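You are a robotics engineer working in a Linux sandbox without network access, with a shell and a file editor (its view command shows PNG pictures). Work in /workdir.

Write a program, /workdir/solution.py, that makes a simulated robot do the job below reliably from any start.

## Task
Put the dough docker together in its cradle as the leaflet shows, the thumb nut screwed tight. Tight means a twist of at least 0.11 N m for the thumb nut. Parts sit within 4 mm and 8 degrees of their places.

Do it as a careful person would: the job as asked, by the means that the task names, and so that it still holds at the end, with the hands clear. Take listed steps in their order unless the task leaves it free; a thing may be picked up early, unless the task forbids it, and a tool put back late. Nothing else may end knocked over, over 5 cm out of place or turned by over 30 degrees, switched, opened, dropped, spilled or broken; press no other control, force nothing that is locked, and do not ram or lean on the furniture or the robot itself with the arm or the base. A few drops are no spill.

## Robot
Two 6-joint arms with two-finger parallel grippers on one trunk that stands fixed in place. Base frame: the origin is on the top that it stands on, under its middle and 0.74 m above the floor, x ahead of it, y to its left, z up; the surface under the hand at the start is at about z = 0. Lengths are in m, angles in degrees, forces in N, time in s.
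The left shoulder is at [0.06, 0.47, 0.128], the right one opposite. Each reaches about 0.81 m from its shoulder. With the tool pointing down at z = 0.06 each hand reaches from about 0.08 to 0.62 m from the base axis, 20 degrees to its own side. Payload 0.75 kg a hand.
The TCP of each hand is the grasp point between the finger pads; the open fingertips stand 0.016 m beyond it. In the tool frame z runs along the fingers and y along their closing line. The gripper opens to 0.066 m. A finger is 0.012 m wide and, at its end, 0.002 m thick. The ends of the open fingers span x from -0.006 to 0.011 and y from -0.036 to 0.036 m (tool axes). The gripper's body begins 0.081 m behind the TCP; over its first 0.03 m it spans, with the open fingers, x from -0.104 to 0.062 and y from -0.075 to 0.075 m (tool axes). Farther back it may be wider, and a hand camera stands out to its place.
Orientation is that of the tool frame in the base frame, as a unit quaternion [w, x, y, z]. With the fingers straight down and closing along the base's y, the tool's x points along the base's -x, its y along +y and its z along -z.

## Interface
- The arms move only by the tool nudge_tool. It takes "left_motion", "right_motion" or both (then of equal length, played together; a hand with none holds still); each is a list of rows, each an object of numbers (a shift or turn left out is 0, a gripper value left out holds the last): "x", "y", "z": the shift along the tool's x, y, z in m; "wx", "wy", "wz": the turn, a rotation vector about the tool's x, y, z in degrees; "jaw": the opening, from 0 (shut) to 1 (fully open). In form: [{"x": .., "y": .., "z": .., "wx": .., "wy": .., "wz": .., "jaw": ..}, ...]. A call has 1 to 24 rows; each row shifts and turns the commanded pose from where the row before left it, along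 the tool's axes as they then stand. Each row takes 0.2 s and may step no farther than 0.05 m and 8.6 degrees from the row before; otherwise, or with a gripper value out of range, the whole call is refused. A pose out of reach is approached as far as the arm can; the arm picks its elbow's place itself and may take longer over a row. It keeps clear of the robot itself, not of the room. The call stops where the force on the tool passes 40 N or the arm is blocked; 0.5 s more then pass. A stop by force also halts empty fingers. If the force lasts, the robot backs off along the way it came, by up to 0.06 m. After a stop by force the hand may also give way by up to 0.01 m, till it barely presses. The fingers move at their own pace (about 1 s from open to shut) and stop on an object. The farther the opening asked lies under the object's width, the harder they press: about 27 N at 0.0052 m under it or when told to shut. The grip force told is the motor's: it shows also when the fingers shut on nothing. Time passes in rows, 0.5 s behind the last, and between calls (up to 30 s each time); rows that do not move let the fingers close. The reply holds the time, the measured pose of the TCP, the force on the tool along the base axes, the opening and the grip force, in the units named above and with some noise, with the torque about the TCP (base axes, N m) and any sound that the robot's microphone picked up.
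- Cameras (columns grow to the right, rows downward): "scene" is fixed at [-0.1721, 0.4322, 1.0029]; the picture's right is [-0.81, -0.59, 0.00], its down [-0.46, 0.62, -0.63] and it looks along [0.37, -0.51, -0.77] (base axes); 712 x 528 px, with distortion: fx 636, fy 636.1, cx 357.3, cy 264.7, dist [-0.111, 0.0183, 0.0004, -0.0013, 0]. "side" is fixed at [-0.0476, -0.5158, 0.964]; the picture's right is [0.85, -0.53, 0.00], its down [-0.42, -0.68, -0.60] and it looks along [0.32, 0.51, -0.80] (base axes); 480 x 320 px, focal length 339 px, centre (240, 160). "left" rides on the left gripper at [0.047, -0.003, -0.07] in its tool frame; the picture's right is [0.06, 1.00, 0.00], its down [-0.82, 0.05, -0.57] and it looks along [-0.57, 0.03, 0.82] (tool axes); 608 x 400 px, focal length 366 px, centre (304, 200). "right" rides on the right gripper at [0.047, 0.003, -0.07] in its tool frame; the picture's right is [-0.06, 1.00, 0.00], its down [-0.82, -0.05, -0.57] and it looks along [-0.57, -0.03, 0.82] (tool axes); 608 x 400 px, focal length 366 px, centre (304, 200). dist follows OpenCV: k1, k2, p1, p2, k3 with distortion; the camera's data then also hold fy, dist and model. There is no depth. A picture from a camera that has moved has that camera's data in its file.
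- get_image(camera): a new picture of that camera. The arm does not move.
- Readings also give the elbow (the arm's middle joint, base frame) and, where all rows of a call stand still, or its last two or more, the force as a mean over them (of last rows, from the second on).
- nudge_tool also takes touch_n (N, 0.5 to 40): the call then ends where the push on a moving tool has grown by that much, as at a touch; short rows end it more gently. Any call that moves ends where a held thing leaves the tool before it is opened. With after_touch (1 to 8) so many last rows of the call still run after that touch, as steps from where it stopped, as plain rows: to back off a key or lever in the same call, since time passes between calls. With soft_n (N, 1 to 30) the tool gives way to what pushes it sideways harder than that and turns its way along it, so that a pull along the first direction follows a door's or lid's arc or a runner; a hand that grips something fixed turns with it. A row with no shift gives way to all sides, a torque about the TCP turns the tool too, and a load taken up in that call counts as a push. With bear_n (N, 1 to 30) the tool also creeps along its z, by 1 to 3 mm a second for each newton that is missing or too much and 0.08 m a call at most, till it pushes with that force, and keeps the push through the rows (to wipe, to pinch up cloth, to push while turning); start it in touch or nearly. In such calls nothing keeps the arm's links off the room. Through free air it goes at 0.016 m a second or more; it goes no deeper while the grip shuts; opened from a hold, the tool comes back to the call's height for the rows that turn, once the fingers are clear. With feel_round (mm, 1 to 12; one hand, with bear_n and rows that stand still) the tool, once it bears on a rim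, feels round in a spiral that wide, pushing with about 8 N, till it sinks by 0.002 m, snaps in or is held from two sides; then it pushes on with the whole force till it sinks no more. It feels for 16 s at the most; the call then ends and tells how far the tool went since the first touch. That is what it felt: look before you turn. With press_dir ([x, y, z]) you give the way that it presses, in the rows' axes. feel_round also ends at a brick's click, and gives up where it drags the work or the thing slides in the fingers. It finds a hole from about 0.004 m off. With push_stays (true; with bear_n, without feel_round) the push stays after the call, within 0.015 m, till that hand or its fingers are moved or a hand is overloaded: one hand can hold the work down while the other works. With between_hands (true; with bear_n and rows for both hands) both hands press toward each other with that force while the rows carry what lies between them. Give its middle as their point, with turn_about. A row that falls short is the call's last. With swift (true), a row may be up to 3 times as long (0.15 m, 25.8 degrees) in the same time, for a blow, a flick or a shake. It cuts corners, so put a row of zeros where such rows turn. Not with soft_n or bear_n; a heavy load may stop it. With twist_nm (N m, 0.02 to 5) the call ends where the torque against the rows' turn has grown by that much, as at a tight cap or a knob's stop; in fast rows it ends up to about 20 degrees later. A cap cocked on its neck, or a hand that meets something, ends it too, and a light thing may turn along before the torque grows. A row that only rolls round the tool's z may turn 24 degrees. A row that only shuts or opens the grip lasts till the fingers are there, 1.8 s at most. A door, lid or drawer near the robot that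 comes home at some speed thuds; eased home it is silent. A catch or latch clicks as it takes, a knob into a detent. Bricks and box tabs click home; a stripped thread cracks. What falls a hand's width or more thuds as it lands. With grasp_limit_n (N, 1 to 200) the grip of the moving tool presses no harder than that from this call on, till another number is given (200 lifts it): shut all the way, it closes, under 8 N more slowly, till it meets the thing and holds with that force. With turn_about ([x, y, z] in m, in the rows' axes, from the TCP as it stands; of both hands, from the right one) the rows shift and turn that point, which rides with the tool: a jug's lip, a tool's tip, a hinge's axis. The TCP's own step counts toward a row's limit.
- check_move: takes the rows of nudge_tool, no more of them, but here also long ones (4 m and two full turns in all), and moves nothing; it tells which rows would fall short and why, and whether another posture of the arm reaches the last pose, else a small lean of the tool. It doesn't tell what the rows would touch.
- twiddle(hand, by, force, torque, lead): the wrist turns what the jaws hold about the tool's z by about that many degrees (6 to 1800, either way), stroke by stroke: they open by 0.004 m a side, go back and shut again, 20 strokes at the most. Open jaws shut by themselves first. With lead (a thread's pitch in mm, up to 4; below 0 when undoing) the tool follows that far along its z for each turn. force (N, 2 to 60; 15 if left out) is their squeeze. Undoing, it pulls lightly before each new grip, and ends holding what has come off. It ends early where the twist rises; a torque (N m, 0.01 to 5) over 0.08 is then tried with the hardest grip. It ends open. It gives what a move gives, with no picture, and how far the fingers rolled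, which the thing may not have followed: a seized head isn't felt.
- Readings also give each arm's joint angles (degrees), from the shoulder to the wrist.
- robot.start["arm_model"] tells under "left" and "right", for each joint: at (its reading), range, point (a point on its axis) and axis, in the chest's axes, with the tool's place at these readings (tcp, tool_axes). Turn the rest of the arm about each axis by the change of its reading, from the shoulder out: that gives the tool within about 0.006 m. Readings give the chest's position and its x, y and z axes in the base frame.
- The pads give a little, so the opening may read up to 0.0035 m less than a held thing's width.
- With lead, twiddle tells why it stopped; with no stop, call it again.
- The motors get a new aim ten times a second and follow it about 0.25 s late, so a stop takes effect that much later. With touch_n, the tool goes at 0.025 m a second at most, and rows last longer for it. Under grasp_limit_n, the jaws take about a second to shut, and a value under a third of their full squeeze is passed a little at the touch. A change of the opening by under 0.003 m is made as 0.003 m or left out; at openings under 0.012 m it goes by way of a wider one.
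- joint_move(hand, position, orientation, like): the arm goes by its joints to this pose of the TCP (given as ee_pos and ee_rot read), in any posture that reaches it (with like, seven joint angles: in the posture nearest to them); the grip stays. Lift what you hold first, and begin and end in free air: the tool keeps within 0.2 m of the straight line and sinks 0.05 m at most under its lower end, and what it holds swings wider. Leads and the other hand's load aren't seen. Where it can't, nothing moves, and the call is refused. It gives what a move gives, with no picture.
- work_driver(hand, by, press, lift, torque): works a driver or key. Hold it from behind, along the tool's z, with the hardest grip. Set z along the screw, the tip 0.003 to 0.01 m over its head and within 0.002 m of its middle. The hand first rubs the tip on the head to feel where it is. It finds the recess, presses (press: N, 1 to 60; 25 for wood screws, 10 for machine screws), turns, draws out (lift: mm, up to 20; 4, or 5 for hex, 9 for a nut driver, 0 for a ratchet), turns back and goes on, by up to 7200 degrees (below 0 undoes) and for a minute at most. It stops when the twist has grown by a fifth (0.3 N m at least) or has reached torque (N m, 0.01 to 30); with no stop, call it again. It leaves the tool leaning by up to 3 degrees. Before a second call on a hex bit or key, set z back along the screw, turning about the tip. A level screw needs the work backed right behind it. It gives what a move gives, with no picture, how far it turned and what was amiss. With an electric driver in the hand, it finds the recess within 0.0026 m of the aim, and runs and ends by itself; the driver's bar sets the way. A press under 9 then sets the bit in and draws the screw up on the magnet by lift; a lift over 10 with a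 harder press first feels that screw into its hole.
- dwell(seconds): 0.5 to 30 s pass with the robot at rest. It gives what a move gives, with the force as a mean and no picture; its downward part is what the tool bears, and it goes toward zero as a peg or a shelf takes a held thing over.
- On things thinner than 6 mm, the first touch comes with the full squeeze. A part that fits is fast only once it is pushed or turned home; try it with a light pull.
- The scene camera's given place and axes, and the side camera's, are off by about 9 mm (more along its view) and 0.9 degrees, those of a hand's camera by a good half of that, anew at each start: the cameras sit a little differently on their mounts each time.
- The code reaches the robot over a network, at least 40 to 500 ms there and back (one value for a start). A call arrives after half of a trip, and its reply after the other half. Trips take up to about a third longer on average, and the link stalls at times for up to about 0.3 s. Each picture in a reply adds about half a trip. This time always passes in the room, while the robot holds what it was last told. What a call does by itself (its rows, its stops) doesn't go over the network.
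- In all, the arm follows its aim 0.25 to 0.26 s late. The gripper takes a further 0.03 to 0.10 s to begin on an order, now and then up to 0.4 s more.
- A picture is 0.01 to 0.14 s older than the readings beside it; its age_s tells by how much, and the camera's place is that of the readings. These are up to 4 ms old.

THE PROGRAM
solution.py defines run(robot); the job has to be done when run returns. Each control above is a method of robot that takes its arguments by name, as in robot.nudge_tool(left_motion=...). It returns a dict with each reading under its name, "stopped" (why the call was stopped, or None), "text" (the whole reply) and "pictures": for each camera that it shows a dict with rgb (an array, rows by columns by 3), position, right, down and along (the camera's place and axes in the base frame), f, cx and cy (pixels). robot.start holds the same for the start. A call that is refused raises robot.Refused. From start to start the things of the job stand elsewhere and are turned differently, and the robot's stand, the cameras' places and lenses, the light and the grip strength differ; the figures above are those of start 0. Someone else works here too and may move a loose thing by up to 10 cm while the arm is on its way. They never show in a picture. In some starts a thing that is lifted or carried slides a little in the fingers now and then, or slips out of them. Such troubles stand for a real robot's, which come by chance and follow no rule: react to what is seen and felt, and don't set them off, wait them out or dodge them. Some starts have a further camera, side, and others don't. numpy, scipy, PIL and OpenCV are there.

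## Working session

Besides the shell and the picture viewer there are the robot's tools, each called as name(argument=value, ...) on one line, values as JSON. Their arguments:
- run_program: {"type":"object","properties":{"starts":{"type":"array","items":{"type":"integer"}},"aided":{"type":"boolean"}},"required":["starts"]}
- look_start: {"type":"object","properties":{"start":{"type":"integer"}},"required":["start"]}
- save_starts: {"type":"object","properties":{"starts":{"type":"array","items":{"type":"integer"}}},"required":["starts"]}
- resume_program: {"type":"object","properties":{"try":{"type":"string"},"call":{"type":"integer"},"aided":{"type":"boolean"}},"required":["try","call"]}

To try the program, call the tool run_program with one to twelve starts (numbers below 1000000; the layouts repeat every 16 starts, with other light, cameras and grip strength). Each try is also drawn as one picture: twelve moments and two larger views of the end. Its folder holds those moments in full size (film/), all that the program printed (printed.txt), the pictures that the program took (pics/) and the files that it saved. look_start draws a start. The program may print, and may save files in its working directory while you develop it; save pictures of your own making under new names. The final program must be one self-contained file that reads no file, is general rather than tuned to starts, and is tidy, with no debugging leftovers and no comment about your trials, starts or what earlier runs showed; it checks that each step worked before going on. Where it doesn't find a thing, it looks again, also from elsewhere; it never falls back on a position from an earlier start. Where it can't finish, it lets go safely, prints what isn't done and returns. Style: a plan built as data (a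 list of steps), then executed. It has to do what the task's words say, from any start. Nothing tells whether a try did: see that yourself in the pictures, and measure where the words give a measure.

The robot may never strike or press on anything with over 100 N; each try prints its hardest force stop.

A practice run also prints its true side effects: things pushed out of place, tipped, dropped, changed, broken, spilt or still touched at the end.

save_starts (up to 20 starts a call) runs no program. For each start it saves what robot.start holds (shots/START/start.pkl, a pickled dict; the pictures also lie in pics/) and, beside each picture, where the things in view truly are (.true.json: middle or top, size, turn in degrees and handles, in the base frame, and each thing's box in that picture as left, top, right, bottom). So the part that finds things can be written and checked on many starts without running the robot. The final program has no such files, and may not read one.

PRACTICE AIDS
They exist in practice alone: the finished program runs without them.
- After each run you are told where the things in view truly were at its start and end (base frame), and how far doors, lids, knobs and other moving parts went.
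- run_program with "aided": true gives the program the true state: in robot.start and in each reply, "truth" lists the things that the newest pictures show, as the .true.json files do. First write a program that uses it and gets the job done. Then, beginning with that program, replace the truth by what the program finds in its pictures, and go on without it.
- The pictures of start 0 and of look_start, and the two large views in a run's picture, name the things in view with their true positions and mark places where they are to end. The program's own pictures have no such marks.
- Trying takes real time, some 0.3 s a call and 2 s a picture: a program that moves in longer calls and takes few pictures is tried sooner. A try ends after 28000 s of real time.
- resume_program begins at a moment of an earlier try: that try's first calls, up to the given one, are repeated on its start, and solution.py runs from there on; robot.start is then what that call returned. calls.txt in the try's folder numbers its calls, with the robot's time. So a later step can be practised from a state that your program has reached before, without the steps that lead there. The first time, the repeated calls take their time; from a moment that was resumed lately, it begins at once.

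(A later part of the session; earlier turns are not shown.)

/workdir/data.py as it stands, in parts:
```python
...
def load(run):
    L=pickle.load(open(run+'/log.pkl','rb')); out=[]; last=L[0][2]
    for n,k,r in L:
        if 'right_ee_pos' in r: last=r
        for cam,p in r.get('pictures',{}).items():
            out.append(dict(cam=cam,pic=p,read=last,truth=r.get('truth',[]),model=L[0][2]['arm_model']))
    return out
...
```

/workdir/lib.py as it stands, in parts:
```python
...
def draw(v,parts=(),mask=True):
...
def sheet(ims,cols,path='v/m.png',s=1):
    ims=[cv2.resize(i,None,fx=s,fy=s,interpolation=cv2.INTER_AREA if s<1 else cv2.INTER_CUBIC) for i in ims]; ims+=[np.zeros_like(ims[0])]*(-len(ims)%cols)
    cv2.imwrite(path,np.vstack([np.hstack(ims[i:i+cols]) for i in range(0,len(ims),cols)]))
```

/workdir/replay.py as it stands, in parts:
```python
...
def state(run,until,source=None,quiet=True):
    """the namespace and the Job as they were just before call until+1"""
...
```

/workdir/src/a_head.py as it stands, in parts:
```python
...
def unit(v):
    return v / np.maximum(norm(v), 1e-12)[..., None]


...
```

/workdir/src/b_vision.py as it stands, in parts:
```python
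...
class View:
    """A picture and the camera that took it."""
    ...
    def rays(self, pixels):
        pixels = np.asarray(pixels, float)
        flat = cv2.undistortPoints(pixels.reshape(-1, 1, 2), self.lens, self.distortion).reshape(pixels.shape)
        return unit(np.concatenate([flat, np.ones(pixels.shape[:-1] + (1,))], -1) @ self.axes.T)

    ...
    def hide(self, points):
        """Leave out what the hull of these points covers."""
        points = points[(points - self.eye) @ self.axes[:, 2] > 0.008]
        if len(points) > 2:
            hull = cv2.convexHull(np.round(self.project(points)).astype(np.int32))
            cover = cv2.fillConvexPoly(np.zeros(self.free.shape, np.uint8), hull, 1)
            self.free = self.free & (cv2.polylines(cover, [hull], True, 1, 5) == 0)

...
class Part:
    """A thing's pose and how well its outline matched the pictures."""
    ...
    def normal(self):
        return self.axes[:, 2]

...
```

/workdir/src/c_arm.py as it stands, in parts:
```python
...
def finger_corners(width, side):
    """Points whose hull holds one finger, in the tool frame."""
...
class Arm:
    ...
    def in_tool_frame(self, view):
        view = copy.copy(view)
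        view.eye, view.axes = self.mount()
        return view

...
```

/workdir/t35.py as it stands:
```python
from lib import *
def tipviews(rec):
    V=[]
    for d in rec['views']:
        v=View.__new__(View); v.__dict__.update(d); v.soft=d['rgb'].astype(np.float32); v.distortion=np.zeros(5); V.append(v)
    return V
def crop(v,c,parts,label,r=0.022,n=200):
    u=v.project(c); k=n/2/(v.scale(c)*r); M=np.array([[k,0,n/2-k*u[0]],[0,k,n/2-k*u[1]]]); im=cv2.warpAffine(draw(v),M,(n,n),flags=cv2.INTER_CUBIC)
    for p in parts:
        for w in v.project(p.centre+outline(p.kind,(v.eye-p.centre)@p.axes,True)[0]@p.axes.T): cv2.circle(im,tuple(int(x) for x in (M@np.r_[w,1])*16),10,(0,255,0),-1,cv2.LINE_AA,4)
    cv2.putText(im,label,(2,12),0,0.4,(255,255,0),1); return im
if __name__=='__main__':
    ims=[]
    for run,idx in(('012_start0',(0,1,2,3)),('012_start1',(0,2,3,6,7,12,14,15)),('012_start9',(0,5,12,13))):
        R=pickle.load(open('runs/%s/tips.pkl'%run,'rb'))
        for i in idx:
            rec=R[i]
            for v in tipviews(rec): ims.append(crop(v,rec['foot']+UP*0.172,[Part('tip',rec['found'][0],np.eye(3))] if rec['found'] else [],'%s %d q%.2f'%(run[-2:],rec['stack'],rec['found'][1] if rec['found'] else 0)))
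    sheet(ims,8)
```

```bash
cd /workdir && export OMP_NUM_THREADS=1 OPENBLAS_NUM_THREADS=1; python t35.py; cut -c1-170 runs/012_start0/log.txt | grep -v "sight\|settle" | head -90
```

```text
  36    89s survey foot [232.6 -137.3 0.0] yaw 0.272 q 0.540 [([0.331, -0.14, 0.095], 0)]
  36    89s left [-0.7 0.0 0.3 2.5 0.2 -1.1] [-1.4 0.7 -0.3] [0.3 0.3 -0.0] [3.2 4.0 -1.1]
  36    89s right [-0.3 0.0 0.1 2.2 0.4 -0.5] [1.4 -0.7 0.3] [-0.2 0.4 -0.0] [-14.9 -1.2 12.4]
  36    89s loose w(440,90)0.96 s(225,-59)0.98 s(434,-2)0.93 b(361,-19)0.96 w(447,-323)0.94 w(301,69)0.97 b(132,-30)0.97 w(152,88)0.92 s(379,-290)0.98 n(394,-210)0.93 s(2
  36    89s === THREAD 1 bush
  45   123s   line [-0.5 -2.2 -0.5] F [-0.3 -1.2 0.1]
  48   128s   line [0.2 -0.9 -3.4] F [-0.3 2.0 -1.0]
  49   128s held [4.1 0.1 11.4] [1.5 0.5] q 0.883 w 23.800
  53   135s held [3.5 0.0 12.3] [2.9 0.9] q 0.868 w 23.800
  53   135s tip [232.3 -136.6 175.2] q 0.657 off [-0.3 0.7] [([0.331, -0.14, 0.095], 0)]
  56   139s held [3.7 0.1 12.0] [3.2 0.4] q 0.859 w 23.800
  57   142s   line [-0.6 -0.3 0.4] F [-0.5 -0.7 0.5]
  58   143s   line [-1.1 -0.6 -0.4] F [0.4 -0.2 -0.8]
  59   145s   line [-0.1 -0.4 -0.1] F [0.7 -0.6 -0.1]
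  60   147s   line [-0.7 -0.9 -0.2] F [-1.3 -0.7 -0.7]
  61   149s   line [-0.1 -0.5 -0.3] F [0.1 0.4 -0.2]
  62   152s   line [-0.3 -0.3 0.1] F [0.3 -0.1 -0.6]
  67   160s on_stack [231.0 -136.8 38.2] 0.868 0 err[-3.0 3.2 0.2] tilt 180 yaw 98.0 [([0.33, -0.14, 0.095], 0)]
  67   160s === THREAD 2 wheel
  73   172s   line [0.8 -0.8 -0.1] F [-0.2 -0.2 -1.5]
  75   175s   line [1.0 -0.5 0.6] F [0.3 -0.6 0.2]
  76   175s held [3.4 0.1 11.9] [0.1 -0.5] q 0.859 w 53.700
  81   186s held [3.5 0.1 11.7] [-0.1 -0.6] q 0.867 w 53.700
  81   186s tip [231.2 -136.0 175.1] q 0.674 off [-1.1 0.6] [([0.33, -0.14, 0.095], 0)]
  85   192s held [3.4 0.1 11.9] [0.1 -0.3] q 0.857 w 53.700
  86   194s   line [0.3 0.5 0.6] F [0.2 1.8 0.2]
  87   196s   line [0.6 -0.0 1.0] F [0.5 -0.4 -0.9]
  88   198s   line [0.5 0.0 0.5] F [-0.6 -0.3 -0.5]
  89   200s   line [0.4 -0.1 1.6] F [0.2 -1.4 -0.2]
  90   202s   line [0.2 0.6 0.9] F [0.0 0.1 -0.7]
  91   204s   line [0.2 -0.3 0.4] F [-1.2 -2.2 -1.4]
  96   212s on_stack [231.6 -136.2 49.5] 0.844 2 err[-3.4 2.8 1.5] tilt 1 yaw -119.0 [([0.331, -0.139, 0.095], 1)]
  96   212s === THREAD 3 spacer
 104   228s   line [0.3 1.0 0.1] F [0.1 0.1 -0.3]
 106   231s   line [-0.1 -0.3 -3.4] F [0.0 0.1 -0.9]
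 107   231s held [3.7 -0.0 11.8] [0.6 -0.6] q 0.906 w 20.100
 111   238s held [3.8 -0.0 11.6] [1.4 -0.8] q 0.881 w 20.100
 111   238s tip [229.8 -131.1 171.9] q 0.636 off [-2.6 5.5] [([0.331, -0.139, 0.095], 1)]
 117   246s held [3.9 0.0 11.4] [1.7 -0.4] q 0.888 w 20.100
 118   249s   line [-0.7 2.2 6.9] F [-0.6 0.5 10.4]
 118   249s TROUBLE the spacer does not go down the axle
 119   250s RECOVER [([0.331, -0.14, 0.095], 0)]
 120   251s === THREAD 3 spacer
 124   257s held [3.4 -0.0 12.1] [3.4 -1.2] q 0.911 w 20.100
 124   257s tip [219.7 -123.4 175.4] q 0.570 off [-12.6 13.2] [([0.331, -0.14, 0.095], 0)]
 130   265s held [3.1 -0.0 12.6] [6.5 0.3] q 0.872 w 20.100
 131   268s   line [-0.6 0.6 -0.9] F [-0.2 0.4 0.7]
 132   269s   line [-1.9 -0.3 -0.6] F [-0.4 -0.9 -0.6]
 133   271s   line [-0.8 -0.2 1.0] F [-0.5 -0.5 -0.3]
 134   273s   line [-1.1 0.3 1.0] F [0.7 0.9 -0.4]
 135   275s   line [-0.9 5.5 6.7] F [0.0 5.9 7.8]
 135   275s TROUBLE the spacer does not go down the axle
 136   278s RECOVER [([0.331, -0.14, 0.095], 0)]
 137   279s === THREAD 3 spacer
 141   284s held [3.1 -0.0 12.6] [6.8 -0.8] q 0.893 w 20.100
 141   284s TROUBLE the axle's tip was not found
 141   284s RECOVER [([0.331, -0.141, 0.095], 2)]
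 142   286s === THREAD 3 spacer
 146   290s held [3.1 -0.0 12.6] [7.0 -0.7] q 0.903 w 20.100
 146   290s TROUBLE the axle's tip was not found
 146   290s RECOVER [([0.331, -0.141, 0.095], 2)]
 147   292s === THREAD 3 spacer
 151   296s held [3.1 -0.0 12.5] [6.9 -1.2] q 0.895 w 20.100
 151   296s TROUBLE the axle's tip was not found
 151   296s RECOVER [([0.331, -0.141, 0.095], 2)]
 152   298s === THREAD 3 spacer
 156   303s held [3.1 -0.0 12.6] [6.9 -0.6] q 0.903 w 20.100
 156   303s TROUBLE the axle's tip was not found
 156   303s RECOVER [([0.331, -0.141, 0.095], 2)]
 157   304s === THREAD 3 spacer
 161   309s held [3.2 -0.1 12.4] [7.0 -1.2] q 0.901 w 20.100
 161   309s TROUBLE the axle's tip was not found
 161   309s RECOVER [([0.331, -0.141, 0.095], 2)]
 162   311s === THREAD 3 spacer
 166   315s held [3.1 -0.0 12.6] [7.0 -0.7] q 0.912 w 20.100
 166   315s TROUBLE the axle's tip was not found
 168   319s held [3.0 -0.0 12.8] [7.2 -1.2] q 0.840 w 20.100
 169   322s   line [-1.3 -0.5 0.7] F [0.1 -1.1 -0.4]
 170   324s   line [-1.0 -0.8 0.6] F [-0.7 -0.5 0.7]
 172   327s   line [-0.6 -1.0 -1.9] F [0.3 0.4 -0.8]
 173   327s laid [173.7 -63.2 19.0] 1
 177   341s END cpu 22 s pictures 51
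```

View /workdir/v/m.png

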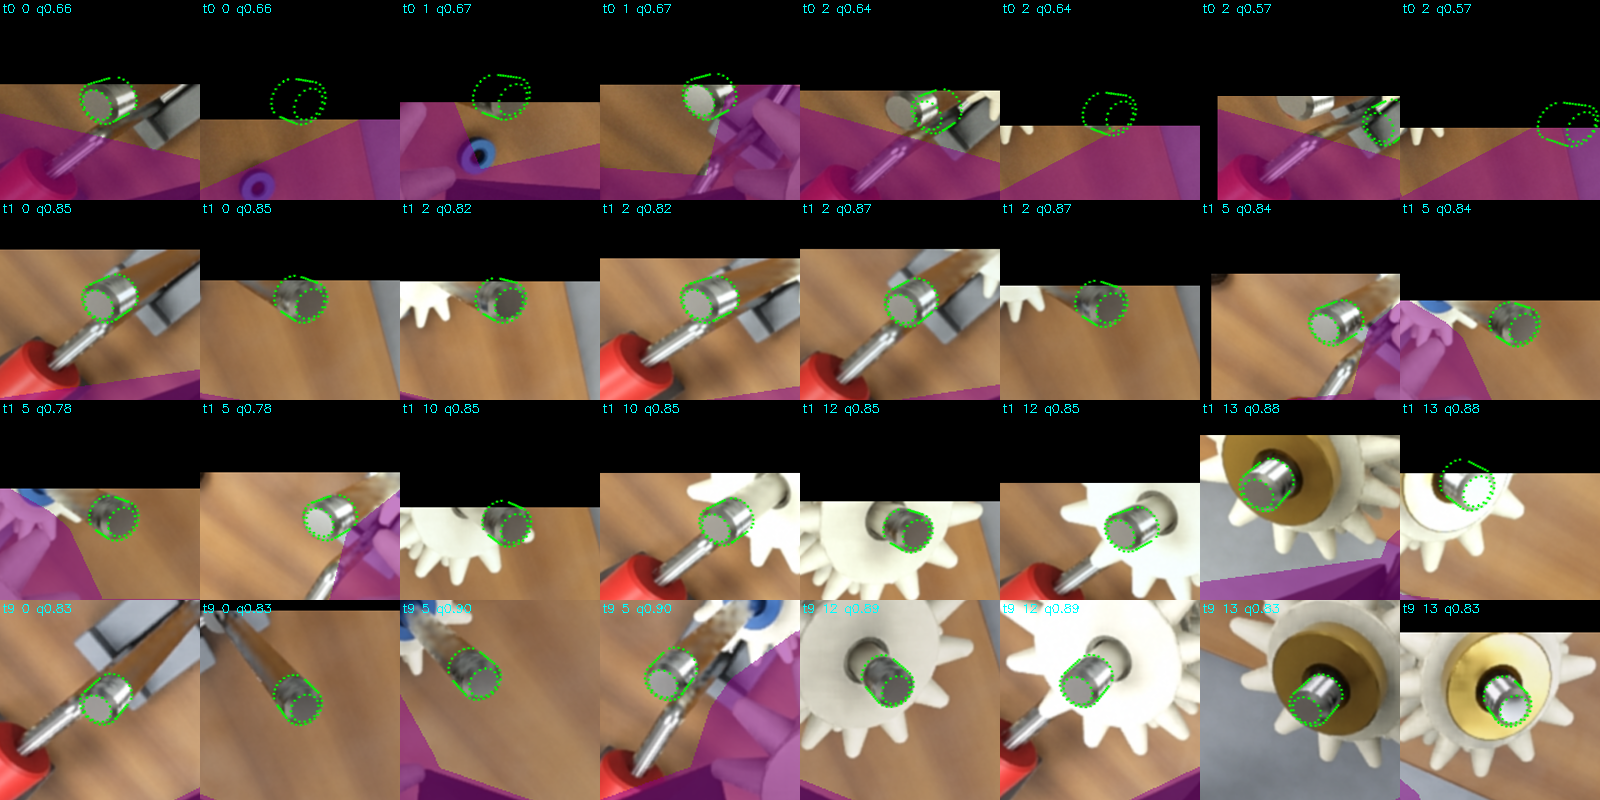

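```bash
cd /workdir && export OMP_NUM_THREADS=1 OPENBLAS_NUM_THREADS=1; cat > t36.py <<'E'
from t35 import *
ims=[]
for run,idx in(('012_start0',(0,1)),('012_start1',(6,)),('012_start9',(5,))):
    R=pickle.load(open('runs/%s/tips.pkl'%run,'rb'))
    for i in idx:
        for v in tipviews(R[i]): ims.append(draw(v,[Part('tip',R[i]['found'][0],np.eye(3))])); print(v.lens[0,0],v.soft.shape)
sheet(ims,4,s=0.75)
E
python t36.py
```

```text
366.1 (400, 608, 3)
366.1 (400, 608, 3)
366.1 (400, 608, 3)
366.1 (400, 608, 3)
366.1 (400, 608, 3)
366.1 (400, 608, 3)
366.1 (400, 608, 3)
366.1 (400, 608, 3)
```

View /workdir/v/m.png

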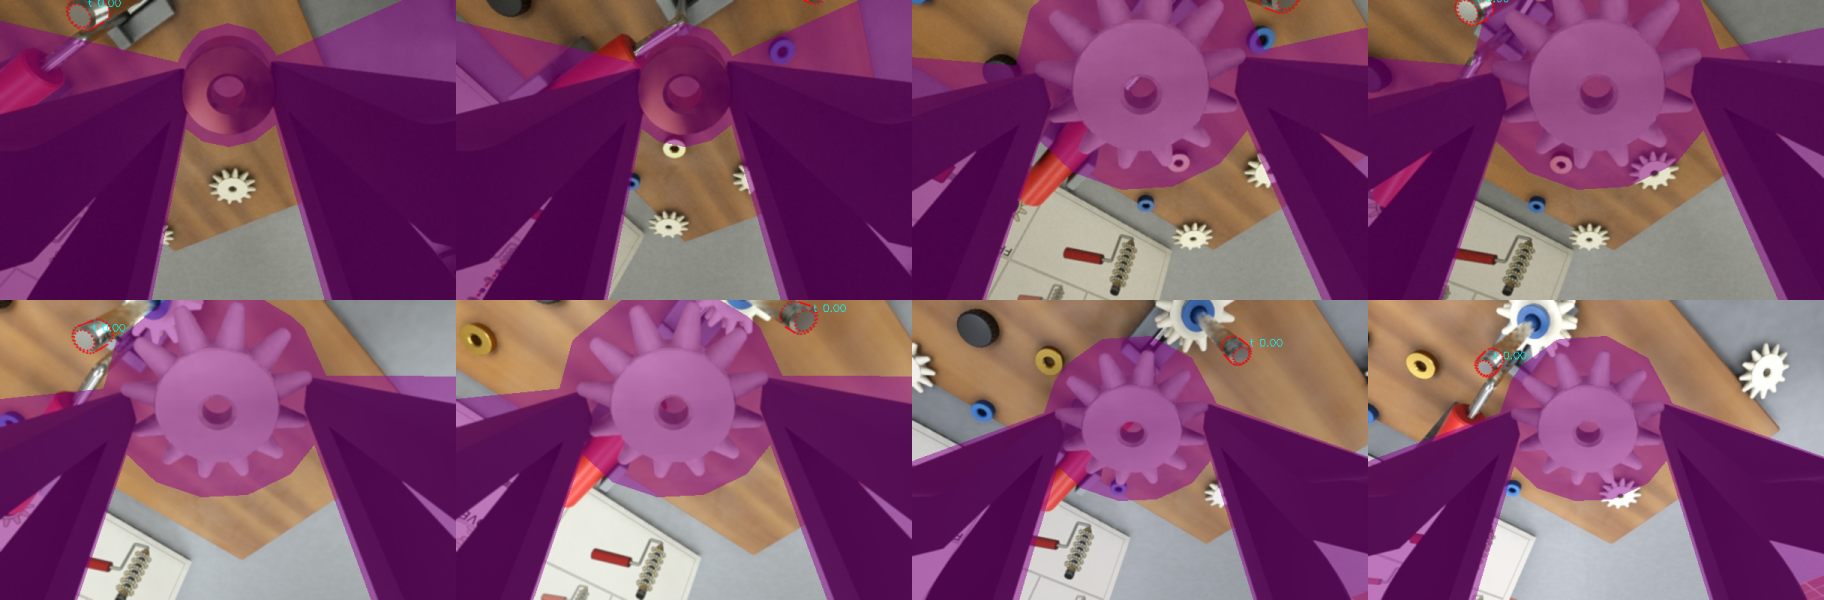

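```bash
cd /workdir && export OMP_NUM_THREADS=1 OPENBLAS_NUM_THREADS=1; cat > t37.py <<'E'
from replay import *
import pickle
def collect(a):
    run,until=a
    G,job,views=state(run,until); out=[]
    for i,v in views.items():
        w=v.arm.in_tool_frame(v); out.append(dict(i=i,side=v.arm.side,grip=v.grip,soft=v.soft.astype(np.uint8),eye=w.eye,axes=w.axes,lens=v.lens,run=run))
    return out
from multiprocessing import Pool
R=sum(Pool(2,maxtasksperchild=1).map(collect,[('runs/012_start0',140),('runs/012_start1',240),('runs/012_start9',140)],1),[])
pickle.dump(R,open('fing.pkl','wb'))
E
python t37.py; cat > t38.py <<'E'
from lib import *
from scipy.optimize import least_squares
R=pickle.load(open('fing.pkl','rb')); rays=[]
groups={}
for d in R: groups.setdefault((d['run'],d['side'],round(d['grip']*1e3)),[]).append(d)
ims=[];VV=[]
for k,g in groups.items():
    if len(g)<3: continue
    v=View.__new__(View); v.__dict__.update(g[0]); v.distortion=np.zeros(5); v.soft=np.percentile([d['soft'] for d in g],80,axis=0).astype(np.float32); v.free=np.ones((400,608),bool)
    dark=v.soft.max(2)<45; VV.append((k,v))
    for side,cols in((-1,range(4,70,8)),(1,range(603,538,-8))):
        for u in cols:
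            run_=np.convolve(dark[:,u],np.ones(25),'valid')==25
            if run_.any(): rays.append((v.eye*[1,side,1]-[0,g[0]['grip']/2,0],v.rays([u,run_.argmax()-1.0])*[1,side,1]))
E,D=map(np.array,zip(*rays))
def res(p):
    a,b=np.array([p[0],p[1],0.01]),np.array([p[2],p[3],-0.03]); n=unit(np.cross(D,b-a)); return ((E-a)*n).sum(1)*1e3
s=least_squares(res,[0.007,0.004,0.007,0.015],loss='cauchy',f_scale=0.3); print(s.x*1e3,np.percentile(abs(s.fun),[50,80,95]),len(E))
for k,v in VV:
    for side in(-1,1): v.hide(finger_corners(k[2]/1e3,side)[1:])
    ims.append(draw(v)); cv2.putText(ims[-1],str(k)[8:],(5,20),0,0.7,(0,255,255),2)
sheet(ims[:20],5,s=0.55)
E
python t38.py
```

```text
thread part 3, a spacer: the spacer does not go down the axle
thread part 3, a spacer: the spacer does not go down the axle
thread part 3, a spacer: the spacer does not go down the axle
[ 7.7073  8.9696 18.6745 18.4848] [0.4166 1.6669 4.1198] 270
```

View /workdir/v/m.png

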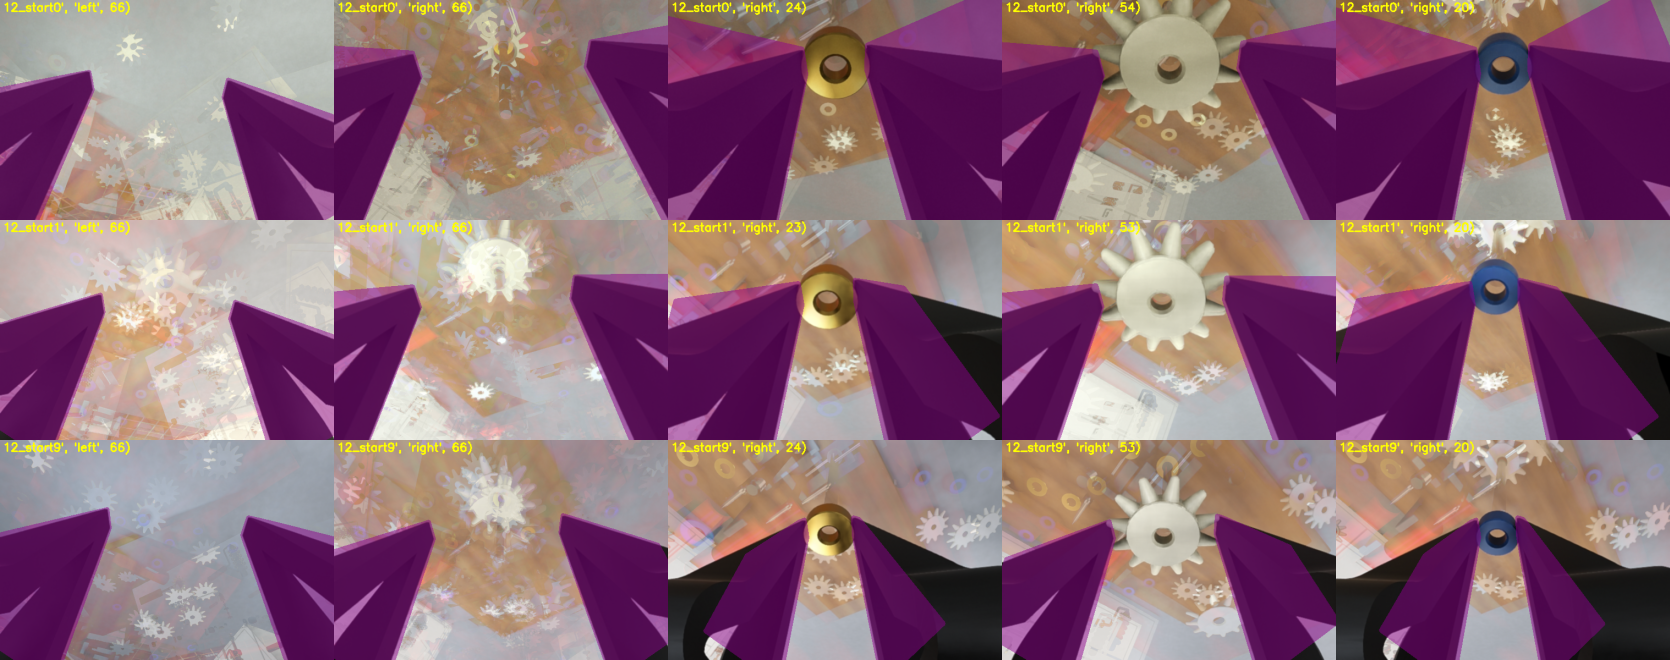

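```bash
cd /workdir && export OMP_NUM_THREADS=1 OPENBLAS_NUM_THREADS=1; cat > t39.py <<'E'
from lib import *
from scipy.optimize import minimize
R=pickle.load(open('fing.pkl','rb'))
groups={}
for d in R: groups.setdefault((d['run'],d['side'],round(d['grip']*1e3)),[]).append(d)
VV=[]
for k,g in groups.items():
    if len(g)<3: continue
    v=View.__new__(View); v.__dict__.update(g[0]); v.distortion=np.zeros(5); v.soft=np.percentile([d['soft'] for d in g],80,axis=0).astype(np.float32); v.free=np.ones((400,608),bool)
    v.dark=ndimage.binary_opening(v.soft.max(2)<55,iterations=2); v.dark[300:]|=False; v.k=k; VV.append(v)
def corners(P,w,side): return P*[1,side,1]+[0,side*w/2,0]
def cost(p):
    P=p.reshape(-1,3)/1e3; c=0
    for v in VV:
        v.free=np.ones((400,608),bool)
        for s in(-1,1): v.hide(corners(P,v.grip,s))
        c+=4*(v.dark&v.free)[:300].sum()+(~v.dark&~v.free)[:300].sum()
    return c/len(VV)
p=np.array([[8.6,0,16],[-1.4,0,16],[7.6,3,16],[-16,3.6,-24],[-18.4,5.4,-44],[18,10,-24],[10,50,-40]],float).ravel()
rng=np.random.default_rng(0); best=cost(p); print(best)
for it in range(1500):
    q=p.copy(); j=rng.integers(6,21,rng.integers(1,4)); q[j]+=rng.normal(0,1,len(j))*rng.choice([0.5,2,6]); q=np.round(q)
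    c=cost(q)
    if c<best: best,p=c,q
print(best,p.reshape(-1,3)); cost(p); sheet([draw(v) for v in VV],5,s=0.55)
E
time python t39.py
```

```text
6090.733333333334
5442.133333333333 [[  9.   0.  16.]
 [ -1.   0.  16.]
 [ -6.   3.  14.]
 [ -9.   4. -21.]
 [-23.   7. -41.]
 [ 18.  11. -24.]
 [ 11.  50. -43.]]
real	0m5.976s
user	0m5.858s
sys	0m0.116s
```

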